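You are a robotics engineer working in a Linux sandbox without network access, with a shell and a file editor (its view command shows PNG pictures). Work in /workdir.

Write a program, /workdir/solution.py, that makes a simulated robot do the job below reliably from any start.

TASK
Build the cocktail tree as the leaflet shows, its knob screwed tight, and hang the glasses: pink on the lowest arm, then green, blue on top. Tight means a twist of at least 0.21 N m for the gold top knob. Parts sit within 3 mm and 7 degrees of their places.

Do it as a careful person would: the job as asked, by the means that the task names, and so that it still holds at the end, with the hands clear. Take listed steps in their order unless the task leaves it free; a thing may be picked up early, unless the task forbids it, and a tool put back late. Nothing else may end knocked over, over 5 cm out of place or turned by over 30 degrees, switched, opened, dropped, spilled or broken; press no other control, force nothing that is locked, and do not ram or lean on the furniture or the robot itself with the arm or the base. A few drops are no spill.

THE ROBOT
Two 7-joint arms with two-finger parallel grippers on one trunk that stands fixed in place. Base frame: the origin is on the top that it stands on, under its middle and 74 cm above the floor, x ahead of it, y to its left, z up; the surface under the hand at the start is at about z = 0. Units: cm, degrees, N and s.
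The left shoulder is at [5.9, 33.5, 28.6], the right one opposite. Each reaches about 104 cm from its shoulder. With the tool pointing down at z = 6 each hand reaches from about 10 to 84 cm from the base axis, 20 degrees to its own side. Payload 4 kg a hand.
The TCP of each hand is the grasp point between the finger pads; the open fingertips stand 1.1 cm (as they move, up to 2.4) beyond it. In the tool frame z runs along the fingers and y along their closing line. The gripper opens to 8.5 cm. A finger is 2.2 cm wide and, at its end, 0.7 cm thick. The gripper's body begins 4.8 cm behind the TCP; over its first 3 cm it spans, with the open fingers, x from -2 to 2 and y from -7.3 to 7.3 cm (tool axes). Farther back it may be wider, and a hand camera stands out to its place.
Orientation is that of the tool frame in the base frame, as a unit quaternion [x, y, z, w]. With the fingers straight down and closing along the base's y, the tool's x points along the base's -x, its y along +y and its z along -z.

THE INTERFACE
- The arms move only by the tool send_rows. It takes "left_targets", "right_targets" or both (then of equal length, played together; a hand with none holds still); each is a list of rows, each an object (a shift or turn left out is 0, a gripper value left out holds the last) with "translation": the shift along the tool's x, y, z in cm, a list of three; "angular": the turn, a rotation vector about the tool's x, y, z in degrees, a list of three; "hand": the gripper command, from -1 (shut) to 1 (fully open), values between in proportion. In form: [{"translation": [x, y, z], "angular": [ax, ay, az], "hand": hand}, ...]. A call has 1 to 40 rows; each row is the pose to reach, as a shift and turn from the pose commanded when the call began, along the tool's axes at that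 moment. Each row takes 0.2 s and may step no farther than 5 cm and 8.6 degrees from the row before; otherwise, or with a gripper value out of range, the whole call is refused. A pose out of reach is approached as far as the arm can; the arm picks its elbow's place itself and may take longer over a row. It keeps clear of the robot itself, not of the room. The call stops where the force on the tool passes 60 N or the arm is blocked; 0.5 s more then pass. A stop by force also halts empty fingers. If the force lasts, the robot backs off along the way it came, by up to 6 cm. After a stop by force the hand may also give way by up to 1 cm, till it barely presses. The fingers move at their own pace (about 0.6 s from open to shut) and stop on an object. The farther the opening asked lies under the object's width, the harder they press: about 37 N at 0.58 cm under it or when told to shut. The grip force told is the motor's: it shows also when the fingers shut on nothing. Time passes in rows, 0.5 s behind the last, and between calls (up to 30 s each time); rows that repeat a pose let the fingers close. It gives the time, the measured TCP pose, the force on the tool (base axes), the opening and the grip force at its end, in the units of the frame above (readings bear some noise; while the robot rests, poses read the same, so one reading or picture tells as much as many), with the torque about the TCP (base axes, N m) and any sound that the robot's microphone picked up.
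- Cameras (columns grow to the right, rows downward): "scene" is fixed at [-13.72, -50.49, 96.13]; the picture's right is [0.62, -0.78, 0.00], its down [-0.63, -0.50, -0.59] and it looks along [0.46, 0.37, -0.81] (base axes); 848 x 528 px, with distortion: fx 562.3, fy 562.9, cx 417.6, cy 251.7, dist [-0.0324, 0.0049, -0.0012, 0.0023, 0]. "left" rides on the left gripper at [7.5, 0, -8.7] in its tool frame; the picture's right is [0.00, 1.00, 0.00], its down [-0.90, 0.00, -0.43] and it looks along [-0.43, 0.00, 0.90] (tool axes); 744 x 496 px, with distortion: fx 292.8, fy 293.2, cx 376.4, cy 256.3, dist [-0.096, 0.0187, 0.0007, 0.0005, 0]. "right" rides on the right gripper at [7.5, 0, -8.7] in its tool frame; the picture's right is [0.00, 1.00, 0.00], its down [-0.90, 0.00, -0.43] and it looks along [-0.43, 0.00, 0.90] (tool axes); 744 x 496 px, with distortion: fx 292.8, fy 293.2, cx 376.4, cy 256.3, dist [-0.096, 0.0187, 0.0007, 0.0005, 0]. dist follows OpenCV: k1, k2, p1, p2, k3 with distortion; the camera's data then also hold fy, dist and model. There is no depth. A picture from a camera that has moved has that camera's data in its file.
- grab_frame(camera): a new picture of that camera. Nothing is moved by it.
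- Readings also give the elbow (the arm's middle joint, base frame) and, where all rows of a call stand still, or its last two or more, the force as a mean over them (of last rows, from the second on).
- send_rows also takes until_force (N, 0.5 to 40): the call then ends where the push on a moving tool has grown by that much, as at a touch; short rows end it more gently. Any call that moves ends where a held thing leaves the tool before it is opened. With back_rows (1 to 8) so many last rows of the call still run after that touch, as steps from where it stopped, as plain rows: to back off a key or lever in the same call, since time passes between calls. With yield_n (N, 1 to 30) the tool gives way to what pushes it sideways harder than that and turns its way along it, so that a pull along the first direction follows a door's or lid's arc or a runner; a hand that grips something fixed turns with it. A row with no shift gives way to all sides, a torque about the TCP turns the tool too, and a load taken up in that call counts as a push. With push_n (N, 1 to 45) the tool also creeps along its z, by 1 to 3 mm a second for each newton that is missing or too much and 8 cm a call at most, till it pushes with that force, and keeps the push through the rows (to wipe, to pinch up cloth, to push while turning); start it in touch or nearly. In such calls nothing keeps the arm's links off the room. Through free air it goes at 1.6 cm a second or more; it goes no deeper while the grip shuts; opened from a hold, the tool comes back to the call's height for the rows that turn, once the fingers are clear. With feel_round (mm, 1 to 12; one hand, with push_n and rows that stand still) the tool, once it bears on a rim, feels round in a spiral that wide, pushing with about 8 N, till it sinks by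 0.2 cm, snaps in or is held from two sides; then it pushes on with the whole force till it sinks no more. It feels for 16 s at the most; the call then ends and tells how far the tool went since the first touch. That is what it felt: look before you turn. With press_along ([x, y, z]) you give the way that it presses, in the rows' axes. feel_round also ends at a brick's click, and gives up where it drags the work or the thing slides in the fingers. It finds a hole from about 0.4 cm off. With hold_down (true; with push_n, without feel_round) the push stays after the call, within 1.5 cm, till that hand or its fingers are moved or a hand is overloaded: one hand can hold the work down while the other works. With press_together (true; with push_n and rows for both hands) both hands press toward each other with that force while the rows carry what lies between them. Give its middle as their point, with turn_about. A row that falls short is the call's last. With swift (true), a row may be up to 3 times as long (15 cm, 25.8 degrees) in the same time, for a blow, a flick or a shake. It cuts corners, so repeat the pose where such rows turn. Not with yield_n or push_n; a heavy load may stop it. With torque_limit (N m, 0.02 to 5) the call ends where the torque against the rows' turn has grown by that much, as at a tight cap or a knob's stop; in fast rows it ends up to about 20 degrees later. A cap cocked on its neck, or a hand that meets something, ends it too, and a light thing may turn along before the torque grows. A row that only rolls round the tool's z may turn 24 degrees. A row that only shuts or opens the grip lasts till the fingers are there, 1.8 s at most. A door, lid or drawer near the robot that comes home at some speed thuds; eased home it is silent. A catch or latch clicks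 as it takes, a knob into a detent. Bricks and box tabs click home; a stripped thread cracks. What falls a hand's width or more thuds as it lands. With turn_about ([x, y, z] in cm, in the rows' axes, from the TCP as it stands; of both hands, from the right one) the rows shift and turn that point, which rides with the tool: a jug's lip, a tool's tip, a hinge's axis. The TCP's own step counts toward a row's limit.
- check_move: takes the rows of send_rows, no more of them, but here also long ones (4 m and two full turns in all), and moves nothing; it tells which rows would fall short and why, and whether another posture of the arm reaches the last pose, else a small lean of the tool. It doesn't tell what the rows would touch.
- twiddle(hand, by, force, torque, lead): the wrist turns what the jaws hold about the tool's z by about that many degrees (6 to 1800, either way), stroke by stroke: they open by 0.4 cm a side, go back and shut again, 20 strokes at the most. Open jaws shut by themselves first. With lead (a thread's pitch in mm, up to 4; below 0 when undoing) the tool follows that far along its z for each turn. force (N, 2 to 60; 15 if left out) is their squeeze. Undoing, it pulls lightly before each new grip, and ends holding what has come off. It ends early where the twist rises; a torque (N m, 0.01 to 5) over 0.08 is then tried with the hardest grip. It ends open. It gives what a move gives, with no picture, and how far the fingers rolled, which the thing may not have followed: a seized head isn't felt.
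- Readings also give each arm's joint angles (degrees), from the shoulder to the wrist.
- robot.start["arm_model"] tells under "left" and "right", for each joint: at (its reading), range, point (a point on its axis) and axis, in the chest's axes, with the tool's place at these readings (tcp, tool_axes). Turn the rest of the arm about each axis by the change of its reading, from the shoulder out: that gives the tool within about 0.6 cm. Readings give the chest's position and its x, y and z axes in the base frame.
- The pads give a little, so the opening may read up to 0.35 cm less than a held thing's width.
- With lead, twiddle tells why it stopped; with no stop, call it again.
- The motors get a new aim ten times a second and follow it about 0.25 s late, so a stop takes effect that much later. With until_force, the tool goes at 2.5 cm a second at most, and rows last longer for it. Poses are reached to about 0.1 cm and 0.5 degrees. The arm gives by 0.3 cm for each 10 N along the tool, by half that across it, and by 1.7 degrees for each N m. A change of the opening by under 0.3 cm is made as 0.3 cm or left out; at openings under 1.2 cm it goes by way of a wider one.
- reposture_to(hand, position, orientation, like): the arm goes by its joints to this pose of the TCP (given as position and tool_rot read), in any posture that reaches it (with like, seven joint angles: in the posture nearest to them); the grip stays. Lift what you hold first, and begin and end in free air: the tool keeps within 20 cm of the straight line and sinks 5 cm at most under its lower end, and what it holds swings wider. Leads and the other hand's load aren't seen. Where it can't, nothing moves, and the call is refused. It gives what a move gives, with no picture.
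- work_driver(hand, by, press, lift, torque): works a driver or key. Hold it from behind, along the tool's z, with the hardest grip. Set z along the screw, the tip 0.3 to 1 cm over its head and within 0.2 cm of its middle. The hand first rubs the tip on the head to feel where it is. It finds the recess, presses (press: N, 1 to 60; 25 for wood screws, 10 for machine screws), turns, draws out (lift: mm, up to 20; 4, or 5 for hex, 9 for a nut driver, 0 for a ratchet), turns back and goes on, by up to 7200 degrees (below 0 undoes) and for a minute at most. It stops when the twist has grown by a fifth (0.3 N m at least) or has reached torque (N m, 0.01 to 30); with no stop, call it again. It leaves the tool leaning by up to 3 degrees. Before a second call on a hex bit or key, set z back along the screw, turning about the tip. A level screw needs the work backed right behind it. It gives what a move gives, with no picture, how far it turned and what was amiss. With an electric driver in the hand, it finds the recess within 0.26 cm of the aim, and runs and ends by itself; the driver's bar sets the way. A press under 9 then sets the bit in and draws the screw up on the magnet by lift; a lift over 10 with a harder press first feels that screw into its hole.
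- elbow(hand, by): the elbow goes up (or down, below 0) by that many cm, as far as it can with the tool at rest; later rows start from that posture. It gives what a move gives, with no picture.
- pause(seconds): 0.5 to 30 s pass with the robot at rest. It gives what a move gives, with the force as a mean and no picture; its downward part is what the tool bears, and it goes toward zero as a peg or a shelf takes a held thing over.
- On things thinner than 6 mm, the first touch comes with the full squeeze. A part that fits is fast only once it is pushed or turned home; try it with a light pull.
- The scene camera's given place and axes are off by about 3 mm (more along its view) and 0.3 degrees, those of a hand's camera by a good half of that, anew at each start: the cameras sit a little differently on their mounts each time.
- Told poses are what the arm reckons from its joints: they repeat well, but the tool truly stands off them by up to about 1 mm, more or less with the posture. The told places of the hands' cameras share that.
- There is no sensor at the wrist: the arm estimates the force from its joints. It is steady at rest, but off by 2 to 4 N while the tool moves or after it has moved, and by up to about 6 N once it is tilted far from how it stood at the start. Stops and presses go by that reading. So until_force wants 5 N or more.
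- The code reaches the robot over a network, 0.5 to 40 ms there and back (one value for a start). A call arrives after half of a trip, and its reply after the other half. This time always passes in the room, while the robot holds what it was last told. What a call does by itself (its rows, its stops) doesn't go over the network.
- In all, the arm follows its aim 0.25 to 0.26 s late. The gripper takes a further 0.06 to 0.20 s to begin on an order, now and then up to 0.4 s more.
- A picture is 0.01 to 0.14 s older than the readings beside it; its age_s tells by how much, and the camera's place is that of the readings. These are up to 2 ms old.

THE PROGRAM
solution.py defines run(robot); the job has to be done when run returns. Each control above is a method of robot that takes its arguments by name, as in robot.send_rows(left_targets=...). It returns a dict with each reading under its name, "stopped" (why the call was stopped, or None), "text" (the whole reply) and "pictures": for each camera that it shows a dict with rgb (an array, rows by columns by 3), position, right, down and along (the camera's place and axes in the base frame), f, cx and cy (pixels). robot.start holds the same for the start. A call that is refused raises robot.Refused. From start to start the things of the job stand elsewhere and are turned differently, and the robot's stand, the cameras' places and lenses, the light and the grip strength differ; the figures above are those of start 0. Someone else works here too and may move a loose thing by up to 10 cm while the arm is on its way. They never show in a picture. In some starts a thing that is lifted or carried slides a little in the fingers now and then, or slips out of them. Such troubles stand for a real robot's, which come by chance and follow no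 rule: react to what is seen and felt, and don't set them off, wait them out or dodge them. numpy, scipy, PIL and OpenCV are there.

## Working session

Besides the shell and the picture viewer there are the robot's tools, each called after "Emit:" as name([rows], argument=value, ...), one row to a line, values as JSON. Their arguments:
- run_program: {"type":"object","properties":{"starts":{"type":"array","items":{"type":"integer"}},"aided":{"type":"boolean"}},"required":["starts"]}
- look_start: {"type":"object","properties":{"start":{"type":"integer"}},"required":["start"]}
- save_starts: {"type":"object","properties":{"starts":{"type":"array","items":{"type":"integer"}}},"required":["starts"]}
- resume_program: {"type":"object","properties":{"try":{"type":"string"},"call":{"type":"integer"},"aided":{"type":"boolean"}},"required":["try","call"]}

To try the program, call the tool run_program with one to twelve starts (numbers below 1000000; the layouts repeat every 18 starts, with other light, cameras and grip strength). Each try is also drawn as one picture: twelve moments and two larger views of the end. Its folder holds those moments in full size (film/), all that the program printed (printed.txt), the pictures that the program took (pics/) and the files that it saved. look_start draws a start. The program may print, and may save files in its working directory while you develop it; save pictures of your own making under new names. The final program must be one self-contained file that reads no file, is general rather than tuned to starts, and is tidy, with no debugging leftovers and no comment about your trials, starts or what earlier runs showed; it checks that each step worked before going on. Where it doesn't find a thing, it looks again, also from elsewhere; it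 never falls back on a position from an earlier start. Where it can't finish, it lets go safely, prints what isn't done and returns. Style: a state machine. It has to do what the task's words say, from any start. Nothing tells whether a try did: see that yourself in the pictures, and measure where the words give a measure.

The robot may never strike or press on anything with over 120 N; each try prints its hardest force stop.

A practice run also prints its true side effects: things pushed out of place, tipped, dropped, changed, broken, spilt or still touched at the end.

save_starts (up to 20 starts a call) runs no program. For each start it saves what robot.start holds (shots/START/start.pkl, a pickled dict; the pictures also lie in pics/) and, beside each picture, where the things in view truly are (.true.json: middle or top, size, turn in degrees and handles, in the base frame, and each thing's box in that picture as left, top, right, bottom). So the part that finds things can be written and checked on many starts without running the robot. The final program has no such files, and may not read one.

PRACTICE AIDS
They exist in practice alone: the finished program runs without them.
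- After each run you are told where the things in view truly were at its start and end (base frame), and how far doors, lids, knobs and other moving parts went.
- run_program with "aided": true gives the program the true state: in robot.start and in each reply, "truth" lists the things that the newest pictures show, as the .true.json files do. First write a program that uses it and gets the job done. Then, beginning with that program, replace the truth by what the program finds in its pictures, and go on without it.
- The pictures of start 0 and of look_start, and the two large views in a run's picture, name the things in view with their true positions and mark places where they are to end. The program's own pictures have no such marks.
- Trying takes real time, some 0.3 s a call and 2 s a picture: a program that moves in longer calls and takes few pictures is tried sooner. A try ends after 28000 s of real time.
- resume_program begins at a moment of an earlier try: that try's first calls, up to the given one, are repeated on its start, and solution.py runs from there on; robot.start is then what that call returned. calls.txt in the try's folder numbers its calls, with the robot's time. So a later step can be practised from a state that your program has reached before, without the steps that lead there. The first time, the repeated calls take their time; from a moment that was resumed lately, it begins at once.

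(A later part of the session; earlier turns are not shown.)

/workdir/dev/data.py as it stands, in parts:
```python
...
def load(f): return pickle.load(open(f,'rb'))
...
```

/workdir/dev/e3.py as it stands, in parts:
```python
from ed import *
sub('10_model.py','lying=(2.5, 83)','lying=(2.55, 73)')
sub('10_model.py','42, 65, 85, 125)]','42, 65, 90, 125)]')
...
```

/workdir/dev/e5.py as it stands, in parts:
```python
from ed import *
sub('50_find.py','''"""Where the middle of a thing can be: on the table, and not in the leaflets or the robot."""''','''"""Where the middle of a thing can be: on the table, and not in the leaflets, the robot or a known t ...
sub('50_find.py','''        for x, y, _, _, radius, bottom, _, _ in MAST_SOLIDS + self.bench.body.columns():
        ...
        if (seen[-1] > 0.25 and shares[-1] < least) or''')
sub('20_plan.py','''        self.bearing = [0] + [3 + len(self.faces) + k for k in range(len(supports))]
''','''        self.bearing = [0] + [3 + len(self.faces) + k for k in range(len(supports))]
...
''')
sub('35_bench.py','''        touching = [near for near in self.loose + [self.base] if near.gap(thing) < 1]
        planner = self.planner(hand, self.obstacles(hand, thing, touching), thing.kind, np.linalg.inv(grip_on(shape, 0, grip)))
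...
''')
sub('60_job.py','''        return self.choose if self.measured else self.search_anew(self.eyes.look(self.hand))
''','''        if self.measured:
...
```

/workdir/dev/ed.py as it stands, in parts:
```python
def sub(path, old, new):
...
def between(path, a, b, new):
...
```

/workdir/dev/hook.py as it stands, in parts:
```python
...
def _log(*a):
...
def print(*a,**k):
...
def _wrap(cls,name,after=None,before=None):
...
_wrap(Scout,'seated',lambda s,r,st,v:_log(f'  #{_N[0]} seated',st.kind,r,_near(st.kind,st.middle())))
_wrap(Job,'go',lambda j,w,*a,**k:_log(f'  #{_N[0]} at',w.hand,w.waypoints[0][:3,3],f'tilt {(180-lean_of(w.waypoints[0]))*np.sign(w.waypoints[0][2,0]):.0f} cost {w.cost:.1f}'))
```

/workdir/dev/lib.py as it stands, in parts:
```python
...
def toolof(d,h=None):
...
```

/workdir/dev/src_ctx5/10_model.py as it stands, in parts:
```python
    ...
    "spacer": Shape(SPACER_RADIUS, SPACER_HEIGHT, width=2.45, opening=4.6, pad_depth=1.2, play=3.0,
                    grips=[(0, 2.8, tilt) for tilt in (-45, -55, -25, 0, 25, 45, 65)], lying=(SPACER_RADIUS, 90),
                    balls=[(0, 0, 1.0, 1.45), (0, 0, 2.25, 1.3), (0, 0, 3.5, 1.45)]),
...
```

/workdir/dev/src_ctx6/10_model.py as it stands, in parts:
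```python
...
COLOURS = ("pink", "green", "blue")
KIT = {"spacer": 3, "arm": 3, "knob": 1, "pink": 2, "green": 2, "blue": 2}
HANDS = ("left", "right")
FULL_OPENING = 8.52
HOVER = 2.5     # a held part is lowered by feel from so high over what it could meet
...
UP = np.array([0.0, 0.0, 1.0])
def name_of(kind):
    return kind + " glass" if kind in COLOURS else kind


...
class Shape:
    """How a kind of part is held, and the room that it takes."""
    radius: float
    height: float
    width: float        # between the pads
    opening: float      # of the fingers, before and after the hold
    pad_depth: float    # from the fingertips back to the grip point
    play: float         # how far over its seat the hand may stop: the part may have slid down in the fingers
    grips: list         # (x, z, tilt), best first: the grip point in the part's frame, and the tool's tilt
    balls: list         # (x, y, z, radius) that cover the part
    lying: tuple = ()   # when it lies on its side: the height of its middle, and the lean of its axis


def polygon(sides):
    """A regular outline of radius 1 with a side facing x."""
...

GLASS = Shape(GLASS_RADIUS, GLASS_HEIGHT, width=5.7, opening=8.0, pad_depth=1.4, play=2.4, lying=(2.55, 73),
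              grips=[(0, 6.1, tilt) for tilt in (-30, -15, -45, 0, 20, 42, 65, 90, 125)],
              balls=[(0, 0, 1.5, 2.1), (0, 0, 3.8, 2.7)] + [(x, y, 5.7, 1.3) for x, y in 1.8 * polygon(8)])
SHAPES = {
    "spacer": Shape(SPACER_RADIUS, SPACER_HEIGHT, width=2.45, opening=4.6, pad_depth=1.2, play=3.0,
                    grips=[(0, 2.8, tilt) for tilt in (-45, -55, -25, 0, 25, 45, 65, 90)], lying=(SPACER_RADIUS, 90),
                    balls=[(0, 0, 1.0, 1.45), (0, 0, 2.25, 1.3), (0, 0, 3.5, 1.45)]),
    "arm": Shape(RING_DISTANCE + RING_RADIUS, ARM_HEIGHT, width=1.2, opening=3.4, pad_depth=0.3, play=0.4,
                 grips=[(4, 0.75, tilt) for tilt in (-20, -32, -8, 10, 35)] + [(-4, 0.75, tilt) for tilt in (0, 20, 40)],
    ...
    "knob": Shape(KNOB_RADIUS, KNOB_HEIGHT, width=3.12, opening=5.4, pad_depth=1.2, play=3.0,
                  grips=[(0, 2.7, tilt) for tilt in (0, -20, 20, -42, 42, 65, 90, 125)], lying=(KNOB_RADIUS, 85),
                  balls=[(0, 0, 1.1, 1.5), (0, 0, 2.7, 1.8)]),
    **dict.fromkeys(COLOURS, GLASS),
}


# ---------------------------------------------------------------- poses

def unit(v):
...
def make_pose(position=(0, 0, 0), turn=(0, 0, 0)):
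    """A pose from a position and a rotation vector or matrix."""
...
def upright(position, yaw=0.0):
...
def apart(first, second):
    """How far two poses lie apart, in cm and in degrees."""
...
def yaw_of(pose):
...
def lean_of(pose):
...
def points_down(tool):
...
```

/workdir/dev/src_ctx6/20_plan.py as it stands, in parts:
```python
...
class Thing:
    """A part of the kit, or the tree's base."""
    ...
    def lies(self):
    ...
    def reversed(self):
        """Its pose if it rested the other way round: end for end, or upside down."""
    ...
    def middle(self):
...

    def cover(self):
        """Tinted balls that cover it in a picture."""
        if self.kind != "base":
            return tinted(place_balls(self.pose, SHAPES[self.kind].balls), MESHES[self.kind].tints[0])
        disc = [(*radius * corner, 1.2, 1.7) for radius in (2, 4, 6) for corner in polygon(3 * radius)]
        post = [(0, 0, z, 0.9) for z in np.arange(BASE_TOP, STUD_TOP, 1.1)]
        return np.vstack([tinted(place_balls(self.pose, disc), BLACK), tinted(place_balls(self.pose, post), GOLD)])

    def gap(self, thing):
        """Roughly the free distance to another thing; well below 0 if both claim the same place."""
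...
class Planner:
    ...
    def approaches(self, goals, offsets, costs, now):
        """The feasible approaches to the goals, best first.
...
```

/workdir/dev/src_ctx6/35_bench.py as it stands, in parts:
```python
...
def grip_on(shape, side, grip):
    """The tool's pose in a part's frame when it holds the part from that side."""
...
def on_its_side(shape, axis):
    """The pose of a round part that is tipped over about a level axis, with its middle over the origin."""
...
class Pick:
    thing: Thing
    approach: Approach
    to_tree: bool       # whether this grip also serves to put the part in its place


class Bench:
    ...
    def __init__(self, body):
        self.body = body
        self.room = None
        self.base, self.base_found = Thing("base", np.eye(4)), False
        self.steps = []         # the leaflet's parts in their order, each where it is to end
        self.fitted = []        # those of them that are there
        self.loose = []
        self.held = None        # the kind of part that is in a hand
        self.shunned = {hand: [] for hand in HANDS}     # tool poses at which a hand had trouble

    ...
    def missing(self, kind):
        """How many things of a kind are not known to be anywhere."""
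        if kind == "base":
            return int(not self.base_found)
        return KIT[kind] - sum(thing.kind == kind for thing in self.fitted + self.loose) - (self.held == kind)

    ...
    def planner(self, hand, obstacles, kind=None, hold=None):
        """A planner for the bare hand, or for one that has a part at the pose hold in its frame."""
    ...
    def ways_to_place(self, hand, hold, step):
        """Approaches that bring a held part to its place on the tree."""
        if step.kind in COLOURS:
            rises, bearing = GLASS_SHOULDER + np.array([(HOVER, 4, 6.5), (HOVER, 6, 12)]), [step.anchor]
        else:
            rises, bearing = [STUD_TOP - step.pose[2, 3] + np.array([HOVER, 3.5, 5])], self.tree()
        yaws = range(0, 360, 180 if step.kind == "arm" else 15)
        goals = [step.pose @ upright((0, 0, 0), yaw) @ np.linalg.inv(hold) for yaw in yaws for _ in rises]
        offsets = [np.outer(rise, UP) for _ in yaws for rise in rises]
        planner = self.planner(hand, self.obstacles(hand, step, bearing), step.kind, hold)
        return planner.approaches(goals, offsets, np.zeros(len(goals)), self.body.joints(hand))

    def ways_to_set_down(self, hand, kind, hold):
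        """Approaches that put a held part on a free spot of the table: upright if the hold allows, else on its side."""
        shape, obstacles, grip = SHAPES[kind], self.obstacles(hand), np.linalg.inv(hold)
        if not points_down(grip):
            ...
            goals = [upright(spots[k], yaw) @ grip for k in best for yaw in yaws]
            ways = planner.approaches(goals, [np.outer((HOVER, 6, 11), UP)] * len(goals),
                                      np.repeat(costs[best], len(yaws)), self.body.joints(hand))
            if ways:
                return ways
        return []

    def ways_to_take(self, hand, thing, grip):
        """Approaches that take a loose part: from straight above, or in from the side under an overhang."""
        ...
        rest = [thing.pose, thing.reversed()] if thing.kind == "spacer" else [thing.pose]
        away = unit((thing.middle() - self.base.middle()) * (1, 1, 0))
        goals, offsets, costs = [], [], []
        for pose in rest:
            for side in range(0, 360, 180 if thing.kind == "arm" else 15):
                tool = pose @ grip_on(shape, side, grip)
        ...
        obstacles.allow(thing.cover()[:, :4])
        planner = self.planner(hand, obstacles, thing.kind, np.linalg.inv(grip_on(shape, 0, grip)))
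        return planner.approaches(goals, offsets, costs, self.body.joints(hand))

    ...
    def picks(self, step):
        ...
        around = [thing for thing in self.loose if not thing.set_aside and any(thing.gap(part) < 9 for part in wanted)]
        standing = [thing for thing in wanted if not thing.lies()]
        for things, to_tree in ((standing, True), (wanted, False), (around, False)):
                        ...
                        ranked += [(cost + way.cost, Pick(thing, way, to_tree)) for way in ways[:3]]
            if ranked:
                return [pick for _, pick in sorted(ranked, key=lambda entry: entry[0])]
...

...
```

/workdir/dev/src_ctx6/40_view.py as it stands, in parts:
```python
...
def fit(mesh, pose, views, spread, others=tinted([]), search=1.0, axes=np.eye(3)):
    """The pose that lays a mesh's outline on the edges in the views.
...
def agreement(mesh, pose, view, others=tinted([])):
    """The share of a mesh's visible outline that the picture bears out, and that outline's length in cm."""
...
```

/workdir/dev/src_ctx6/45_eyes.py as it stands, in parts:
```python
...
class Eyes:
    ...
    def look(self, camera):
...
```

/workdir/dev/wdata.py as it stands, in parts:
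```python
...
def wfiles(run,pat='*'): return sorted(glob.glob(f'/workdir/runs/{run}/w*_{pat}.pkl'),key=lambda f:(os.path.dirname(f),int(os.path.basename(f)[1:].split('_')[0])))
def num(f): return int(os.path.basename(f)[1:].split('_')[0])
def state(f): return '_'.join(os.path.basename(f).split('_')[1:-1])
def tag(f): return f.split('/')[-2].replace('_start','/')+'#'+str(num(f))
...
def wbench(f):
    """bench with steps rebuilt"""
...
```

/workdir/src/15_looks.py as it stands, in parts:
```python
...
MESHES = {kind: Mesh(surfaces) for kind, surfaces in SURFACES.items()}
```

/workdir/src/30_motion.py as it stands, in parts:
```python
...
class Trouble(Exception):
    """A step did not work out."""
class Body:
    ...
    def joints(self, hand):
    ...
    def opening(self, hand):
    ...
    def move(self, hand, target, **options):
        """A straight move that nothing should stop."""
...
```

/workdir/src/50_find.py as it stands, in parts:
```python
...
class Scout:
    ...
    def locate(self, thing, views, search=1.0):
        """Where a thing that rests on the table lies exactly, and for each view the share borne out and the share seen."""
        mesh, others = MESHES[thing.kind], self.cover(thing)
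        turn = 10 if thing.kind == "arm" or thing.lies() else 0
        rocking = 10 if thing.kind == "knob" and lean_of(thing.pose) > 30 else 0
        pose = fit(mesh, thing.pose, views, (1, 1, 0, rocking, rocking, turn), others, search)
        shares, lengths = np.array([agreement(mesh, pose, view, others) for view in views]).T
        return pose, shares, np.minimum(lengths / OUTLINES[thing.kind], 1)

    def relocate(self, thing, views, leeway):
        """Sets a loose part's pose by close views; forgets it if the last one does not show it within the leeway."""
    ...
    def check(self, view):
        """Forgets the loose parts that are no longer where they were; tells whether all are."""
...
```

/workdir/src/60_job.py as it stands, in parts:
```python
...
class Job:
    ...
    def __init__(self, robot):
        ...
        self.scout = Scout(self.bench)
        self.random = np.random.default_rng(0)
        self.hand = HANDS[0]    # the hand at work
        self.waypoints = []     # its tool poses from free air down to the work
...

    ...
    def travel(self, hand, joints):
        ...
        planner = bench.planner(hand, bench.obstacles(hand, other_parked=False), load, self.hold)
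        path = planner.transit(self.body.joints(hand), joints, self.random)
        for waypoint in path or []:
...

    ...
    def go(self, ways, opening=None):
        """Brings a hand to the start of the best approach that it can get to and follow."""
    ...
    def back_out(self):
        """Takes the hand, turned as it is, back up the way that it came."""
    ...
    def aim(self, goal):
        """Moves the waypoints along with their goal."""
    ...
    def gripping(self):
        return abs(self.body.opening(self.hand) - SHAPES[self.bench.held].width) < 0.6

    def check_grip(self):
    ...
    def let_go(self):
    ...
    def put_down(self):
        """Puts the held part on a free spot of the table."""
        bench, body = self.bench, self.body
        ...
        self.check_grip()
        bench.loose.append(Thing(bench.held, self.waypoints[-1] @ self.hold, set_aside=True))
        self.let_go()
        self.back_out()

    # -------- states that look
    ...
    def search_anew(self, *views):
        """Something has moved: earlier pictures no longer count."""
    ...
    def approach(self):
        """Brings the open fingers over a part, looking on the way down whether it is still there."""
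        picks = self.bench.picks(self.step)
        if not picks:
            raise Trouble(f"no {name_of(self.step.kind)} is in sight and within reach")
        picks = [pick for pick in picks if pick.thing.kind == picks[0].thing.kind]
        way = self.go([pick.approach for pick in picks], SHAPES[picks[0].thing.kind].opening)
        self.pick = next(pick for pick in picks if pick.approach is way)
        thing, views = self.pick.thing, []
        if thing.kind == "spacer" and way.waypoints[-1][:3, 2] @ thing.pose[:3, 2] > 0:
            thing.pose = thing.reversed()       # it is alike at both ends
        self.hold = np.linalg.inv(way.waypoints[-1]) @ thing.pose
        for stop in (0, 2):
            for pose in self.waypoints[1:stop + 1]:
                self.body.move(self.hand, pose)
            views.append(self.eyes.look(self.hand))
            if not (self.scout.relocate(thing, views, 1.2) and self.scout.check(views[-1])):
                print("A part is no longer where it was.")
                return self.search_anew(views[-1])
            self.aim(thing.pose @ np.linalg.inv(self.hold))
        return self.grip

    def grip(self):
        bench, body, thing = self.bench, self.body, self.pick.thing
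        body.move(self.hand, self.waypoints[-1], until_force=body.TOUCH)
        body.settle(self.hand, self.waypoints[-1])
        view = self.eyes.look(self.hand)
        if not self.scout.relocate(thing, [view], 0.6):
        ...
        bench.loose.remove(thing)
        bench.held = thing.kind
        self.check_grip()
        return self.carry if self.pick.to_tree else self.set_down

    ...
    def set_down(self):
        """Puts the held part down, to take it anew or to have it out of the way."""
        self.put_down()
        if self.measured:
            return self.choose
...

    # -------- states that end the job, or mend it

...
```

```bash
cd /workdir && ls runs | tail -12 && grep -n "knob" runs/030_start15/log.txt | head -80 | cut -c1-260
```

```text
027_start59
028_start59
029_start1
029_start4
029_start59
029_start8
030_start12
030_start15
030_start2
030_start3
030_start5
030_start9
210: 424.4 == approach knob right cpu 71
213: 434.2   #309 relocate True knob [ 42.03 -35.6    0.  ] moved 0.09 [1.] [0.97] err [-0.07 -0.   -0.05] yaw 163.0 tilt 0
214: 436.1   #312 relocate True knob [ 42.03 -35.59   0.  ] moved 0.02 [1. 1.] [0.98 0.97] err [-0.07  0.01 -0.05] yaw 163.0 tilt 0
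215: 436.1 == grip knob right cpu 73
217: 438.2   #314 relocate True knob [ 42.05 -35.6    0.  ] moved 0.02 [1.] [1.] err [-0.05 -0.   -0.05] yaw 163.0 tilt 0
220: 445.0   STRESS dropped knob [ 35.98 -29.7   15.33]
221: 445.0 PRINT Setback: STRESS dropped knob.
222: 445.0 == recover knob right cpu 74
224: 446.3 == search knob right cpu 74
225: 446.3   missing [] hunches [] loose [('knob', array([ 31.7, -28. ,   1.6]), 78)]
226: 446.3 == measure_tree knob right cpu 75
230: 454.4 == choose knob right cpu 76
231: 457.9 == approach knob right cpu 76
236: 480.2 == grip knob left cpu 84
240: 483.9 == set_down knob left cpu 84
244: 500.9 == choose knob left cpu 84
245: 500.9 == approach knob left cpu 84
248: 518.9   #366 relocate True knob [ 33.8  -27.68   1.17] moved 0.06 [1.] [1.] err [-0.09 -0.04 -0.02] yaw -128.0 tilt 80
249: 520.8   #369 relocate True knob [ 33.78 -27.7    1.2 ] moved 0.04 [1. 1.] [1. 1.] err [-0.12 -0.05 -0.02] yaw -128.0 tilt 80
250: 520.8 == grip knob right cpu 86
252: 522.9   #371 relocate True knob [ 33.78 -27.64   1.09] moved 0.13 [1.] [1.] err [-0.09 -0.04 -0.02] yaw -128.0 tilt 80
254: 524.5 == set_down knob right cpu 86
258: 541.2 == choose knob right cpu 86
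259: 541.2 == approach knob right cpu 86
261: 543.0   #388 relocate False knob [ 50.12 -12.1    1.97] moved 1.28 [1.] [1.] err [-0.07  0.12  0.08] yaw -180.0 tilt 90
263: 543.0 == search knob right cpu 87
264: 543.0   missing ['knob'] hunches [('knob', array([50.14, -9.98,  1.58]))] loose []
268: 557.9 == search knob left cpu 89
269: 557.9   missing [] hunches [] loose [('knob', array([50.2, -9.9,  1.6]), 87)]
270: 557.9 == choose knob left cpu 90
271: 557.9 == approach knob left cpu 90
273: 569.3   #401 relocate True knob [ 50.11 -12.16   1.66] moved 0.22 [1.] [1.] err [-0.07  0.09  0.08] yaw -180.0 tilt 90
274: 571.5   #404 relocate True knob [ 50.13 -12.17   1.68] moved 0.03 [1. 1.] [1. 1.] err [-0.08  0.08  0.08] yaw -180.0 tilt 90
275: 571.5 == grip knob right cpu 92
278: 573.1 == recover knob right cpu 92
282: 575.6 == search knob right cpu 92
283: 575.6   missing [] hunches [] loose [('knob', array([ 50.1, -10. ,   1.6]), 93)]
284: 575.6 == measure_tree knob right cpu 92
290: 581.6 == choose knob right cpu 93
294: 585.1 == approach knob right cpu 93
298: 590.9   #424 relocate True knob [ 50.08 -12.17   1.67] moved 0.05 [1.] [1.] err [-0.09  0.07  0.08] yaw -180.0 tilt 90
301: 592.9   #427 relocate True knob [ 50.12 -12.18   1.67] moved 0.04 [1. 1.] [1. 1.] err [-0.08  0.07  0.08] yaw -180.0 tilt 90
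302: 592.9 == grip knob right cpu 94
306: 596.3   #431 relocate True knob [ 50.12 -12.12   1.72] moved 0.07 [0.97] [1.] err [-0.07  0.12  0.08] yaw -180.0 tilt 90
308: 597.9 == set_down knob right cpu 94
320: 610.3 == choose knob right cpu 94
321: 610.3 == approach knob right cpu 94
324: 612.2   #447 relocate True knob [ 45.87 -15.16   1.75] moved 0.42 [1.] [1.] err [-0.13  0.08 -0.02] yaw -180.0 tilt 90
327: 614.3   #450 relocate True knob [ 45.89 -15.18   1.75] moved 0.03 [1.   0.99] [1. 1.] err [-0.12  0.07 -0.02] yaw -180.0 tilt 90
328: 614.3 == grip knob right cpu 96
332: 617.8   #454 relocate True knob [ 45.89 -15.18   1.71] moved 0.04 [0.82] [1.] err [-0.17  0.07  0.08] yaw 179.0 tilt 89
334: 619.9 == set_down knob right cpu 96
347: 634.4 == choose knob right cpu 96
348: 634.4 == approach knob right cpu 96
351: 636.1   #471 relocate True knob [ 50.58 -11.6    1.74] moved 0.77 [1.] [1.] err [-0.11 -0.   -0.02] yaw -152.0 tilt 90
354: 638.3   #474 relocate True knob [ 50.6  -11.6    1.74] moved 0.02 [1. 1.] [1. 1.] err [-0.09 -0.01 -0.02] yaw -152.0 tilt 90
355: 638.3 == grip knob right cpu 97
357: 640.3   #476 relocate True knob [ 50.61 -11.58   1.7 ] moved 0.05 [1.] [1.] err [-0.09  0.02 -0.02] yaw -152.0 tilt 90
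359: 641.9 == set_down knob right cpu 97
371: 654.1 == choose knob right cpu 98
372: 654.1 == approach knob right cpu 98
375: 655.8   #492 relocate True knob [ 49.22 -12.27   1.74] moved 0.94 [1.] [1.] err [-0.06 -0.01 -0.02] yaw -150.0 tilt 90
378: 658.1   #495 relocate True knob [ 49.23 -12.27   1.77] moved 0.03 [1. 1.] [1. 1.] err [-0.06 -0.03 -0.02] yaw -150.0 tilt 90
379: 658.1 == grip knob right cpu 99
382: 660.5 == recover knob right cpu 99
386: 663.0 == search knob right cpu 99
387: 663.0   missing [] hunches [] loose [('knob', array([ 48.1, -10.4,   1.6]), 95)]
388: 663.0 == measure_tree knob right cpu 99
394: 669.1 == choose knob right cpu 100
398: 672.6 == approach knob right cpu 100
402: 677.7   #515 relocate True knob [ 48.39 -12.82   1.71] moved 1.01 [1.] [1.] err [-0.04 -0.   -0.02] yaw 32.0 tilt 90
405: 679.9   #518 relocate True knob [ 48.37 -12.82   1.66] moved 0.05 [1. 1.] [1. 1.] err [-0.04  0.02 -0.02] yaw 32.0 tilt 90
406: 679.9 == grip knob right cpu 101
410: 683.4   #522 relocate True knob [ 48.33 -12.77   1.72] moved 0.09 [1.] [1.] err [-0.06  0.08 -0.02] yaw 32.0 tilt 90
412: 685.0 == set_down knob right cpu 101
425: 699.6 == choose knob right cpu 101
426: 699.6 == approach knob right cpu 102
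429: 701.2   #539 relocate True knob [ 49.67 -12.83   1.75] moved 0.68 [1.] [1.] err [-0.09  0.03 -0.02] yaw -165.0 tilt 90
432: 703.1   #542 relocate True knob [ 49.67 -12.84   1.64] moved 0.11 [1. 1.] [1. 1.] err [-0.07  0.04 -0.02] yaw -165.0 tilt 90
433: 703.1 == grip knob right cpu 103
```

```bash
cd /workdir && cat dev/lib.py dev/mont.py; mkdir -p dev/src_ctx7 && cp src/*.py dev/src_ctx7/
```

```text
from data import *
exec(''.join(open(f).read() for f in sorted(glob.glob('/workdir/src/[1-6]*.py'))))
def tpose(t):
    k=KIND[t['name']]; return k,upright((*t['centre'][:2],t['foot_top_z'][0]),t['yaw'])
def toolof(d,h=None):
    h=h or d['cam']; r=d['reading']; return make_pose(r[h+'_position'],Rotation.from_quat(r[h+'_tool_rot']).as_matrix())
def overlay(view,items,box=None,scale=3,gamma=0.7,pad=14):
    P=[]
    for mesh,pose in items:
        p,n,t=mesh.outline(view,pose); P.append((view.project(carry(pose,p)),n))
    if box is None:
        A=np.vstack([p for p,_ in P]); lo=np.maximum(A.min(0)-pad,0).astype(int); hi=np.minimum(A.max(0)+pad,view.size).astype(int)
    else: lo,hi=np.array(box[:2]),np.array(box[2:])
    if scale>20: scale=scale/max(hi-lo)
    im=cv2.resize((255*(view.rgb[lo[1]:hi[1],lo[0]:hi[0],::-1]/255.)**gamma).astype(np.uint8),None,fx=scale,fy=scale,interpolation=cv2.INTER_CUBIC)
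    for p,n in P:
        for q in (p-lo+0.5)*scale-0.5: cv2.circle(im,tuple(np.round(q*8).astype(int).tolist()),6,(255,255,0),-1,cv2.LINE_AA,3)
    return im
class Fake: pass
class Rig:
    def __init__(s,st):
        r=Fake(); r.start=st; s.body=Body(r); s.eyes=Eyes(s.body); s.st=st
        for h in HANDS: s.eyes.calibrate(h,st['pictures'][h])
    def view(s,d):
        s.body.reading=d['reading']; return s.eyes.view(d['cam'],d['pic'])
    def start_views(s):
        s.body.reading=s.st; return [s.eyes.view(c,s.st['pictures'][c]) for c in ('left','right','scene')]
import cv2,numpy as np,sys
def mont(files,out,cols,scale=1.0):
    ims=[cv2.imread(f) if isinstance(f,str) else f for f in files]
    h=max(i.shape[0] for i in ims); w=max(i.shape[1] for i in ims)
    rows=(len(ims)+cols-1)//cols
    M=np.zeros((rows*h,cols*w,3),np.uint8)
    for k,i in enumerate(ims):
        M[k//cols*h:k//cols*h+i.shape[0],k%cols*w:k%cols*w+i.shape[1]]=i
    if scale!=1: M=cv2.resize(M,None,fx=scale,fy=scale,interpolation=cv2.INTER_AREA if scale<1 else cv2.INTER_CUBIC)
    cv2.imwrite(out,M)
if __name__=='__main__':
    mont(sys.argv[4:],sys.argv[1],int(sys.argv[2]),float(sys.argv[3]))
```

```bash
cd /workdir && sed -n 252,310p runs/030_start15/log.txt | cut -c1-240; sed -n 375,386p runs/030_start15/log.txt | cut -c1-240; sed -n 396,410p runs/030_start15/calls.txt | cut -c1-300
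```

```text
 522.9   #371 relocate True knob [ 33.78 -27.64   1.09] moved 0.13 [1.] [1.] err [-0.09 -0.04 -0.02] yaw -128.0 tilt 80
 524.5  #372 send_rows right [ 32.   -27.78   2.71] left [0.04 0.02 0.01] F [0.7, 1.7, 3.3] gap 3.16 
 524.5 == set_down knob right cpu 86
 533.0   #378 at right [ 49.   -10.4   13.72] tilt 40 cost 5.6
 536.8  #380 send_rows right [ 49.04 -10.38   2.74] left [0.04 0.02 0.12] F [-2.0, 1.3, 4.7] gap 3.16 
 538.3  #381 send_rows right [ 49.03 -10.4    2.64] left [0.03 0.   0.02] F [-2.1, 1.1, 2.2] gap 5.44 
 541.2 == choose knob right cpu 86
 541.2 == approach knob right cpu 86
 543.0   #387 at right [ 49.   -10.42  13.8 ] tilt 40 cost 1.4
 543.0   #388 relocate False knob [ 50.12 -12.1    1.97] moved 1.28 [1.] [1.] err [-0.07  0.12  0.08] yaw -180.0 tilt 90
 543.0 PRINT A part is no longer where it was.
 543.0 == search knob right cpu 87
 543.0   missing ['knob'] hunches [('knob', array([50.14, -9.98,  1.58]))] loose []
 543.0   lookout [50.14 -9.98  1.58]
 555.3  #392 send_rows left [47.17 17.86 89.96] left [-0.02 -0.01 -0.02] F [1.5, -0.5, 2.1] gap 8.52 
 557.9   #394 at left [43.64 -6.23 29.88] tilt 0 cost 0.9
 557.9 == search knob left cpu 89
 557.9   missing [] hunches [] loose [('knob', array([50.2, -9.9,  1.6]), 87)]
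 557.9 == choose knob left cpu 90
 557.9 == approach knob left cpu 90
 569.3   #400 at right [50.19 -9.45 13.81] tilt 4 cost 2.1
 569.3   #401 relocate True knob [ 50.11 -12.16   1.66] moved 0.22 [1.] [1.] err [-0.07  0.09  0.08] yaw -180.0 tilt 90
 571.5   #404 relocate True knob [ 50.13 -12.17   1.68] moved 0.03 [1. 1.] [1. 1.] err [-0.08  0.08  0.08] yaw -180.0 tilt 90
 571.5 == grip knob right cpu 92
 573.1  #405 send_rows right [50.1  -9.33  4.96] left [-0.53  0.09  2.32] F [-0.3, 1.3, 0.3] gap 5.44 ['the right forearm leant on something, up to 57 N', 'hardest press of base, trunk or arm so far: 57 N', 'stops so far: 1', 'stopped in ro
 573.1 PRINT Setback: the right hand was stopped: stopped in row 2 (right hand): the arm was blocked (forearm on something outside); the commanded pose is now the measured one.
 573.1 == recover knob right cpu 92
 573.8  #406 send_rows right [50.1  -9.3   6.16] left [0.   0.03 0.02] F [-0.8, -0.1, -0.4] gap 5.44 ['the right forearm leant on something, up to 12 N', 'hardest press of base, trunk or arm so far: 57 N', 'stops so far: 1']
 574.7  #407 send_rows right [50.12 -9.26  9.62] left [ 0.02  0.07 -0.02] F [-0.1, -0.3, 0.8] gap 5.44 ['the right forearm leant on something, up to 13 N', 'hardest press of base, trunk or arm so far: 57 N', 'stops so far: 1']
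 575.6  #408 send_rows right [50.14 -9.24 13.64] left [0.04 0.09 0.  ] F [-1.0, 1.6, -0.6] gap 5.44 ['the right forearm leant on something, up to 12 N', 'hardest press of base, trunk or arm so far: 57 N', 'stops so far: 1']
 575.6 == search knob right cpu 92
 575.6   missing [] hunches [] loose [('knob', array([ 50.1, -10. ,   1.6]), 93)]
 575.6 == measure_tree knob right cpu 92
 577.3  #411 send_rows right [50.13 -9.28 13.59] left [ 0.03  0.05 -0.05] F [-1.3, 1.9, -0.6] gap 8.52 ['hardest press of base, trunk or arm so far: 57 N', 'stops so far: 1']
 580.0  #412 reposture_to right [32.91 -5.77 35.17] left [-0.06 -0.02 -0.03] F [0.5, 0.4, 0.7] gap 8.52 ['hardest press of base, trunk or arm so far: 57 N', 'stops so far: 1']
 580.0   #413 at right [32.97 -5.75 35.2 ] tilt 0 cost 1.0
 581.6  #415 send_rows right [33.   -5.73 23.15] left [ 0.03  0.02 -0.05] F [-1.7, -0.1, 1.8] gap 8.52 ['hardest press of base, trunk or arm so far: 57 N', 'stops so far: 1']
 581.6   tree True [26.49 -2.   -0.  ] -29.6 err [-0.01  0.    0.05] yaw -90.0 tilt 0
 581.6 == choose knob right cpu 93
 583.1  #417 send_rows right [32.95 -5.78 26.22] left [-0.02 -0.03  0.02] F [-0.9, 1.5, 0.4] gap 8.52 ['hardest press of base, trunk or arm so far: 57 N', 'stops so far: 1']
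 584.0  #418 send_rows right [32.98 -5.73 29.21] left [0.01 0.02 0.01] F [-0.3, 0.3, -0.6] gap 8.52 ['hardest press of base, trunk or arm so far: 57 N', 'stops so far: 1']
 585.1  #419 send_rows right [32.94 -5.75 35.28] left [-0.03 -0.    0.08] F [-2.3, 0.1, -1.8] gap 8.52 ['hardest press of base, trunk or arm so far: 57 N', 'stops so far: 1']
 585.1 == approach knob right cpu 93
 587.6  #421 send_rows right [32.96 -5.76 35.23] left [-0.01 -0.01  0.03] F [-2.5, 0.4, -1.7] gap 5.44 ['hardest press of base, trunk or arm so far: 57 N', 'stops so far: 1']
 590.9  #422 reposture_to right [50.03 -9.43 13.77] left [ 0.01 -0.01  0.02] F [-1.0, -0.1, 0.4] gap 5.44 ['hardest press of base, trunk or arm so far: 57 N', 'stops so far: 1']
 590.9   #423 at right [50.02 -9.42 13.75] tilt -6 cost 2.2
 590.9   #424 relocate True knob [ 50.08 -12.17   1.67] moved 0.05 [1.] [1.] err [-0.09  0.07  0.08] yaw -180.0 tilt 90
 591.9  #425 send_rows right [50.12 -9.51  9.78] left [ 0.04 -0.08  0.02] F [-1.4, 0.7, 0.4] gap 5.44 ['hardest press of base, trunk or arm so far: 57 N', 'stops so far: 1']
 592.9  #426 send_rows right [50.09 -9.47  6.21] left [ 0.01 -0.04 -0.05] F [-0.2, 0.4, 1.1] gap 5.44 ['hardest press of base, trunk or arm so far: 57 N', 'stops so far: 1']
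 592.9   #427 relocate True knob [ 50.12 -12.18   1.67] moved 0.04 [1. 1.] [1. 1.] err [-0.08  0.07  0.08] yaw -180.0 tilt 90
 592.9 == grip knob right cpu 94
 594.9  #428 send_rows right [50.13 -9.44  2.69] left [ 0.03 -0.01 -0.07] F [0.0, -1.3, 2.5] gap 5.44 ['hardest press of base, trunk or arm so far: 57 N', 'stops so far: 1']
 595.6  #429 send_rows right [50.1  -9.43  2.82] left [ 0.02 -0.   -0.  ] F [-0.4, -0.5, 1.9] gap 5.44 ['hardest press of base, trunk or arm so far: 57 N', 'stops so far: 1']
 596.3  #430 send_rows right [50.07 -9.41  2.73] left [-0.01  0.02 -0.03] F [-1.1, -0.2, 1.7] gap 5.44 ['hardest press of base, trunk or arm so far: 57 N', 'stops so far: 1']
 596.3   #431 relocate True knob [ 50.12 -12.12   1.72] moved 0.07 [0.97] [1.] err [-0.07  0.12  0.08] yaw -180.0 tilt 90
 597.9  #432 send_rows right [50.09 -9.42  2.74] left [ 0.01  0.01 -0.02] F [-1.5, -0.2, 1.7] gap 3.08 ['hardest press of base, trunk or arm so far: 57 N', 'stops so far: 1']
 597.9 == set_down knob right cpu 94
 598.8  #433 send_rows right [50.06 -9.45  6.23] left [-0.02 -0.02 -0.03] F [-1.3, -0.1, -0.7] gap 3.08 ['hardest press of base, trunk or arm so far: 57 N', 'stops so far: 1']
 599.7  #434 send_rows right [50.05 -9.45  9.75] left [-0.03 -0.02 -0.01] F [-1.9, -1.5, -0.2] gap 3.08 ['hardest press of base, trunk or arm so far: 57 N', 'stops so far: 1']
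 655.8   #492 relocate True knob [ 49.22 -12.27   1.74] moved 0.94 [1.] [1.] err [-0.06 -0.01 -0.02] yaw -150.0 tilt 90
 657.2  #493 send_rows right [48.11 -9.63  9.64] left [-0.07  0.03 -0.02] F [-1.4, -0.8, 1.3] gap 5.44 ['hardest press of base, trunk or arm so far: 57 N', 'stops so far: 1']
 658.1  #494 send_rows right [48.22 -9.69  6.14] left [ 0.04 -0.03 -0.02] F [-0.8, -0.4, 0.8] gap 5.44 ['hardest press of base, trunk or arm so far: 57 N', 'stops so far: 1']
 658.1   #495 relocate True knob [ 49.23 -12.27   1.77] moved 0.03 [1. 1.] [1. 1.] err [-0.06 -0.03 -0.02] yaw -150.0 tilt 90
 658.1 == grip knob right cpu 99
 660.5  #496 send_rows right [46.88 -9.69  4.8 ] left [-1.62 -0.21  2.37] F [-1.6, -0.5, 1.2] gap 5.44 ['the right forearm leant on something, up to 34 N', 'hardest press of base, trunk or arm so far: 57 N', 'stops so far: 2', 'stopped in r
 660.5 PRINT Setback: the right hand was stopped: stopped in row 3 (right hand): the arm was blocked (forearm on something outside); the commanded pose is now the measured one.
 660.5 == recover knob right cpu 99
 661.2  #497 send_rows right [46.88 -9.72  6.  ] left [ 0.   -0.03  0.07] F [-1.5, 0.0, -0.2] gap 5.44 ['hardest press of base, trunk or arm so far: 57 N', 'stops so far: 2']
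 662.1  #498 send_rows right [46.84 -9.68  9.49] left [-0.04  0.01  0.06] F [-0.9, 0.1, -1.8] gap 5.44 ['hardest press of base, trunk or arm so far: 57 N', 'stops so far: 2']
 663.0  #499 send_rows right [46.83 -9.66 13.51] left [-0.05  0.03  0.08] F [-1.1, 0.9, -0.2] gap 5.44 ['hardest press of base, trunk or arm so far: 57 N', 'stops so far: 2']
 663.0 == search knob right cpu 99
396 559.4 s grab_frame
397 563.6 s reposture_to
398 567.4 s reposture_to
399 569.3 s reposture_to
400 569.3 s check_move
401 569.3 s grab_frame
402 570.6 s send_rows
403 571.5 s send_rows
404 571.5 s grab_frame
405 573.1 s send_rows
406 573.8 s send_rows
407 574.7 s send_rows
408 575.6 s send_rows
409 575.6 s grab_frame
410 575.7 s grab_frame
```

```bash
cd /workdir/dev && cat > z1.py <<'E'
from wdata import *
np.set_printoptions(precision=2,suppress=True,linewidth=200)
for f in wfiles('030_start15'):
    if num(f) in (401,404,409,424,427,431,492,495,500):
        d=load(f); T=toolof(d,'right'); print(tag(f),state(f),T[:3,3],'z',T[:3,2],'y',T[:3,1],d['reading']['right_joint angles'],d['reading']['right_elbow'])
        k=[P for kk,P in d['things'] if kk=='knob']
        if k: print('   knob',k[0][:3,3],'axis',k[0][:3,2],'x',k[0][:3,0],'y',k[0][:3,1])
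E
python3 z1.py
```

```text
030/15#401 approach [50.15 -9.5  13.73] z [-0.03  0.06 -1.  ] y [ 1.    0.01 -0.03] [26.3, 35.3, 1.0, 90.3, -5.2, 54.4, 67.9] [28.0, -22.71, 62.89]
   knob [ 50.17 -12.08   1.46] axis [-0.    1.    0.06] x [-0.03  0.06 -1.  ] y [-1.   -0.01  0.03]
030/15#404 approach [50.44 -9.41  6.17] z [-0.26 -0.03 -0.97] y [ 0.97 -0.01 -0.26] [25.5, 51.2, 0.7, 75.8, -5.4, 67.5, 67.2] [35.81, -19.38, 55.01]
   knob [ 50.11 -12.16   1.66] axis [ 0.01  1.   -0.04] x [-0.25 -0.03 -0.97] y [-0.97  0.02  0.25]
030/15#409 recover [50.14 -9.24 13.64] z [-0.34 -0.03 -0.94] y [ 0.94 -0.01 -0.34] [23.9, 48.8, -0.9, 66.9, -5.6, 83.3, 66.7] [35.1, -20.7, 56.31]
   knob [ 50.13 -12.17   1.68] axis [-0.    1.   -0.05] x [-0.42 -0.04 -0.9 ] y [-0.91  0.02  0.42]
030/15#424 approach [50.03 -9.43 13.77] z [ 0.08 -0.05 -1.  ] y [1.   0.   0.08] [30.2, 33.8, -1.2, 93.3, 7.1, 50.4, 54.4] [26.5, -21.7, 63.5]
   knob [ 50.13 -12.17   1.68] axis [-0.    1.   -0.05] x [-0.42 -0.04 -0.9 ] y [-0.91  0.02  0.42]
030/15#427 approach [50.09 -9.47  6.21] z [ 0.03 -0.05 -1.  ] y [ 1.   -0.01  0.03] [28.6, 42.1, -1.9, 94.2, 6.3, 43.8, 54.6] [31.0, -19.99, 59.8]
   knob [ 50.08 -12.17   1.67] axis [ 0.01  1.   -0.04] x [-0.47 -0.03 -0.88] y [-0.88  0.03  0.47]
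030/15#431 grip [50.07 -9.41  2.73] z [ 0.01 -0.04 -1.  ] y [1.   0.01 0.01] [27.7, 46.0, -2.7, 94.4, 6.6, 40.4, 55.7] [32.99, -19.4, 57.8]
   knob [ 50.12 -12.18   1.67] axis [ 0.    1.   -0.04] x [-0.49 -0.04 -0.87] y [-0.87  0.02  0.49]
030/15#492 approach [48.8  -9.81 13.8 ] z [-0.05  0.07 -1.  ] y [ 0.87  0.5  -0.  ] [26.1, 34.2, 1.5, 92.4, -7.1, 54.3, 99.3] [27.5, -23.11, 63.41]
   knob [ 50.07 -12.05   1.39] axis [-0.5   0.86  0.09] x [-0.47 -0.18 -0.86] y [-0.73 -0.47  0.5 ]
030/15#495 approach [48.22 -9.69  6.14] z [-0.26 -0.23 -0.94] y [ 0.83  0.45 -0.34] [33.8, 53.0, 5.2, 73.7, -0.1, 73.5, 89.4] [34.19, -14.71, 53.9]
   knob [ 49.22 -12.27   1.74] axis [-0.5   0.86 -0.07] x [-0.64 -0.43 -0.64] y [-0.58 -0.27  0.76]
030/15#500 recover [46.83 -9.66 13.51] z [-0.39 -0.3  -0.87] y [ 0.77  0.41 -0.49] [33.4, 53.3, 4.0, 61.8, 0.6, 94.4, 88.8] [34.5, -14.89, 53.7]
   knob [ 49.23 -12.27   1.77] axis [-0.51  0.86 -0.09] x [-0.8  -0.51 -0.32] y [-0.32 -0.09  0.94]
```

```bash
cd /workdir/dev && cat > z2.py <<'E'
from ed import *
sub('10_model.py','''    return kind + " glass" if kind in COLOURS else kind''','''    return kind + " glass" if kind.endswith(COLOURS) else kind''')
sub('10_model.py','''    lying: tuple = ()   # when it lies on its side: the height of its middle, and the lean of its axis
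''','''    lying: tuple = ()   # when it lies on its side: the height of its middle, and the lean of its axis
    sides: tuple = tuple(range(0, 360, 15))     # the yaws from which it can be gripped
    leeway: float = 0.6                         # by how much the opening of a good hold may miss the width
''')
sub('10_model.py','''GLASS = Shape(''','''def lump(shape, opening, skew):
    """A lying part as it is held when it is only to be moved: round its middle, up to skew degrees off square."""
    height = shape.lying[0]
    return Shape(0.6 * shape.height, 2 * height, width=shape.width + 0.8, opening=opening, pad_depth=1.2, play=0, leeway=2.0,
                 grips=[(0, height, tilt) for tilt in (0, -20, 20, -40, 40, -55, 62)], balls=[(0, 0, height, shape.radius + 0.3)],
                 sides=tuple(side for side in shape.sides if min(side % 180, -side % 180) <= skew))


GLASS = Shape(''')
sub('10_model.py','42, 65, 90, 125)],\n              balls','42, 65, 125)],\n              balls')
sub('10_model.py','(-45, -55, -25, 0, 25, 45, 65, 90)','(-45, -55, -25, 0, 25, 45, 65)')
sub('10_model.py','(0, -20, 20, -42, 42, 65, 90, 125)','(0, -20, 20, -42, 42, 65, 125)')
sub('10_model.py','opening=3.4, pad_depth=0.3, play=0.4,','opening=3.4, pad_depth=0.3, play=0.4, sides=(0, 180),')
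sub('10_model.py','''    **dict.fromkeys(COLOURS, GLASS),
}
''','''    **dict.fromkeys(COLOURS, GLASS),
}
SHAPES.update({"lying " + kind: lump(SHAPES[kind], 6.6, 90) for kind in ("spacer", "knob")})
SHAPES.update({"lying " + colour: lump(GLASS, FULL_OPENING, 45) for colour in COLOURS})
''')

sub('20_plan.py','''    def cover(self):
        """Tinted''','''    def footing(self):
        """The upright frame on the table under its middle; x runs along the axis of a part that lies."""
        x, y = self.pose[:2, 2 if self.lies() else 0]
        return upright(self.middle() * (1, 1, 0), np.degrees(np.arctan2(y, x)))

    def as_lump(self):
        """A lying part as a load that is only to be moved; a glass is taken nearer to its wide end."""
        return Thing("lying " + self.kind, self.footing() @ make_pose((0.85 * (self.kind in COLOURS), 0, 0)))

    def cover(self):
        """Tinted''')

sub('35_bench.py','''    to_tree: bool       # whether this grip also serves to put the part in its place
''','''    purpose: str        # to "fit" it to the tree, to "stand" it on a free spot, or to "move" it there as it lies

    def load(self):
        return self.thing.as_lump() if self.purpose == "move" else self.thing
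''')
sub('35_bench.py','''        self.body = body
        self.room = None''','''        self.body, self.random = body, np.random.default_rng(0)
        self.room = None''')
sub('35_bench.py','''        return KIT[kind] - sum(thing.kind == kind for thing in self.fitted + self.loose) - (self.held == kind)''',
'''        return KIT[kind] - sum(thing.kind == kind for thing in self.fitted + self.loose)''')
sub('35_bench.py','''        yaws = range(0, 360, 180 if step.kind == "arm" else 15)
''','''        yaws = SHAPES[step.kind].sides
''')
sub('35_bench.py','''            ways = planner.approaches(goals, [np.outer((HOVER, 6, 11), UP)] * len(goals),
                                      np.repeat(costs[best], len(yaws)), self.body.joints(hand))
''','''            varied = np.repeat(costs[best], len(yaws)) + self.random.uniform(0, 1.5, len(goals))    # a second go differs
            ways = planner.approaches(goals, [np.outer((HOVER, 6, 11), UP)] * len(goals), varied, self.body.joints(hand))
''')
between('35_bench.py','    def ways_to_take(','        away = unit(','''    def ways_to_take(self, hand, thing, load, grip):
        """Approaches that take a loose part, as that load: from straight above, or in from the side under an overhang."""
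        shape = SHAPES[load.kind]
        if thing.lies() and not points_down(grip_on(shape, 0, grip)):
            return []
        rest = [load.pose, load.reversed()] if load.kind == "spacer" else [load.pose]
''')
sub('35_bench.py','''            for side in range(0, 360, 180 if thing.kind == "arm" else 15):''','''            for side in shape.sides:''')
sub('35_bench.py','planner = self.planner(hand, obstacles, thing.kind, np.linalg.inv(grip_on','planner = self.planner(hand, obstacles, load.kind, np.linalg.inv(grip_on')
between('35_bench.py','        standing = [thing for thing in wanted','            if ranked:','''        for things, purpose in ((wanted, "fit"), (wanted, "stand"), (wanted, "move"), (around, "stand"), (around, "move")):
            ranked = []
            for thing in things:
                if purpose == ("fit" if thing.lies() else "move"):
                    continue
                load = thing.as_lump() if purpose == "move" else thing
                # What lies near the tree goes first, before the tree overhangs it.
                later = 0.4 * min(np.linalg.norm(thing.middle() - self.base.middle()), 24)
                later = later if thing in wanted else min(thing.gap(part) for part in wanted)
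                for hand in HANDS:
                    for rank, grip in enumerate(SHAPES[load.kind].grips):
                        cost = later + (placing[hand, grip] if purpose == "fit" else 0.5 * rank)
                        ways = self.ways_to_take(hand, thing, load, grip) if np.isfinite(cost) else []
                        ranked += [(cost + way.cost, Pick(thing, way, purpose)) for way in ways[:3]]
''')

between('50_find.py','        mesh, others = MESHES[thing.kind], self.cover(thing)\n        turn =','        shares, lengths = np.array([agreement(mesh, pose, view, others) for view in views]).T\n        return pose, shares','''        mesh, others, footing = MESHES[thing.kind], self.cover(thing), thing.footing()
        guess, rocking, turn = thing.pose, 0, 10 * (thing.kind == "arm")
        if thing.lies():
            guess, rocking, turn = footing @ on_its_side(SHAPES[thing.kind], (0, 1, 0)), 4 * (thing.kind == "knob"), 10
        pose = fit(mesh, guess, views, (1, 1, 0, 0, rocking, turn), others, search, footing[:3, :3])
''')

sub('60_job.py','''        self.random = np.random.default_rng(0)
''','')
sub('60_job.py','joints, self.random)','joints, bench.random)')
sub('60_job.py','''        return abs(self.body.opening(self.hand) - SHAPES[self.bench.held].width) < 0.6''','''        shape = SHAPES[self.bench.held]
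        return abs(self.body.opening(self.hand) - shape.width) < shape.leeway''')
sub('60_job.py','''        """Puts the held part on a free spot of the table."""''','''        """Puts the held part on a free spot of the table; returns it as it should rest there."""''')
sub('60_job.py','''        bench.loose.append(Thing(bench.held, self.waypoints[-1] @ self.hold, set_aside=True))
        self.let_go()
        self.back_out()
''','''        part = Thing(bench.held, self.waypoints[-1] @ self.hold, set_aside=True)
        self.let_go()
        self.back_out()
        return part
''')
between('60_job.py','        picks = self.bench.picks(self.step)','    def grip(self):','''        picks = self.bench.picks(self.step)
        if not picks:
            self.bench.loose = [thing for thing in self.bench.loose if thing.kind != self.step.kind]
            raise Trouble(f"no {name_of(self.step.kind)} is in sight and within reach")
        picks = [pick for pick in picks if pick.thing.kind == picks[0].thing.kind]
        way = self.go([pick.approach for pick in picks], SHAPES[picks[0].load().kind].opening)
        self.pick = next(pick for pick in picks if pick.approach is way)
        thing, goal, views = self.pick.thing, way.waypoints[-1], []
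        if self.pick.load().kind == "spacer" and goal[:3, 2] @ thing.pose[:3, 2] > 0:
            thing.pose = thing.reversed()       # it is alike at both ends
        planned = thing.footing()
        for stop in (0, 2):
            for pose in self.waypoints[1:stop + 1]:
                self.body.move(self.hand, pose)
            views.append(self.eyes.look(self.hand))
            if not (self.scout.relocate(thing, views, 1.2) and self.scout.check(views[-1])):
                print("A part is no longer where it was.")
                return self.search_anew(views[-1])
            if apart(planned, thing.footing())[1] > 6:
                return self.approach
            self.aim(thing.footing() @ np.linalg.inv(planned) @ goal)
        self.hold = np.linalg.inv(self.waypoints[-1]) @ self.pick.load().pose
        return self.grip

''')
sub('60_job.py','''        bench.held = thing.kind
        self.check_grip()
        return self.carry if self.pick.to_tree else self.set_down''','''        bench.held = self.pick.load().kind
        self.check_grip()
        return self.carry if self.pick.purpose == "fit" else self.set_down''')
between('60_job.py','        self.put_down()\n        if self.measured:','    # -------- states that end','''        part = self.put_down()
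        if self.measured and part.kind in KIT and not part.lies():
            self.bench.loose.append(part)
            return self.choose
        self.scout.last_held = part.middle()    # it may roll, or after a setback not stand as planned
        return self.search_anew(self.eyes.look(self.hand))

''')
sub('/workdir/dev/stressB.py','self.random','self.bench.random')
sub('/workdir/dev/hook.py',"_wrap(Job,'go',","_wrap(Bench,'picks',lambda b,r,st:_log('  picks',len(r),*([r[0].purpose,r[0].thing.kind,r[0].thing.middle(),round(lean_of(r[0].thing.pose))] if r else [])))\n_wrap(Job,'go',")
E
python3 z2.py && cd .. && grep -n "self.random\|to_tree" src/*.py dev/stress*.py dev/hook.py; dev/build.sh dev/hook.py dev/stressB.py
cd dev; cat > z3.py <<'E'
from wdata import *
import time
np.set_printoptions(precision=2,suppress=True,linewidth=200)
for s in (3,12,15,2,5,9):
    f=[f for f in wfiles(f'030_start{s}') if state(f)=='choose'][-1]
    v,sc,d,b,step=wbench(f)
    for t in b.loose:
        if t.lies(): t.pose=t.footing()@on_its_side(SHAPES[t.kind],(0,1,0))
    t0=time.time(); P=b.picks(step)
    print(tag(f),step.kind,'base',b.base.pose[:2,3],[(t.kind,t.middle(),round(lean_of(t.pose)),round(yaw_of(t.footing()))) for t in b.loose if t.lies()],f'{time.time()-t0:.1f}s',len(P))
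    for p in P[:2]:
        g=p.approach.waypoints[-1]; print('   ',p.purpose,p.thing.kind,p.approach.hand,g[:3,3],'z',g[:3,2],'skew',round(np.degrees(np.arcsin(abs(g[:3,1]@p.thing.footing()[:3,0])))),f'{p.approach.cost:.1f}',p.approach.waypoints[0][:3,3]-g[:3,3])
E
python3 z3.py
```

```text
src/35_bench.py:42:        self.body, self.random = body, np.random.default_rng(0)
src/35_bench.py:162:            varied = np.repeat(costs[best], len(yaws)) + self.random.uniform(0, 1.5, len(goals))    # a second go differs
2084 solution.py
030/3#430 knob base [24.5  -7.78] [('knob', array([41.35, 43.66,  1.58]), 85, 97)] 1.5s 27
    move knob left [41.35 43.66  2.71] z [ 0.  0. -1.] skew 60 2.3 [ 0.  0. 11.]
    move knob left [41.35 43.66  2.71] z [ 0.  0. -1.] skew 75 2.3 [ 0.  0. 11.]
030/12#776 pink base [36.56 23.82] [('pink', array([30.29, 37.55,  2.55]), 73, -20)] 1.2s 9
    move pink left [30.92 37.61  3.02] z [ 0.27 -0.58 -0.77] skew 45 4.6 [-3.74  8.19 12.  ]
    move pink left [30.92 37.61  3.02] z [ 0.27 -0.58 -0.77] skew 45 4.6 [ 0.  0. 19.]
030/15#682 knob base [26.41 -1.86] [('knob', array([63.21, -6.55,  1.58]), 85, 99)] 1.0s 12
    move knob right [62.5  -6.66  2.74] z [ 0.64  0.1  -0.77] skew 90 4.7 [-8.9  -1.34 12.  ]
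    move knob left [62.5  -6.66  2.74] z [ 0.64  0.1  -0.77] skew 90 4.8 [-8.9  -1.34 12.  ]
030/2#533 pink base [25.64 20.95] [('pink', array([38.48,  7.68,  2.55]), 73, 49), ('pink', array([36.2 , 11.48,  2.55]), 73, 68)] 1.4s 0
030/5#414 knob base [29.54 31.92] [('knob', array([40.75, 26.01,  1.58]), 85, -101)] 1.2s 24
    move knob right [41.04 25.76  2.81] z [-0.26  0.22 -0.94] skew 60 4.0 [ 6.79 -5.91 12.  ]
    move knob left [41.04 25.76  2.81] z [-0.26  0.22 -0.94] skew 60 4.1 [ 6.79 -5.91 12.  ]
030/9#1256 pink base [31.41 -6.22] [('pink', array([40.  , 17.27,  2.55]), 73, -120)] 0.8s 6
    stand pink left [38.62 14.87  3.97] z [ 0.07  0.12 -0.99] skew 0 2.7 [ 0.  0. 19.]
    stand pink left [38.62 14.87  3.97] z [ 0.07  0.12 -0.99] skew 0 3.1 [ 0.  0. 11.]
```

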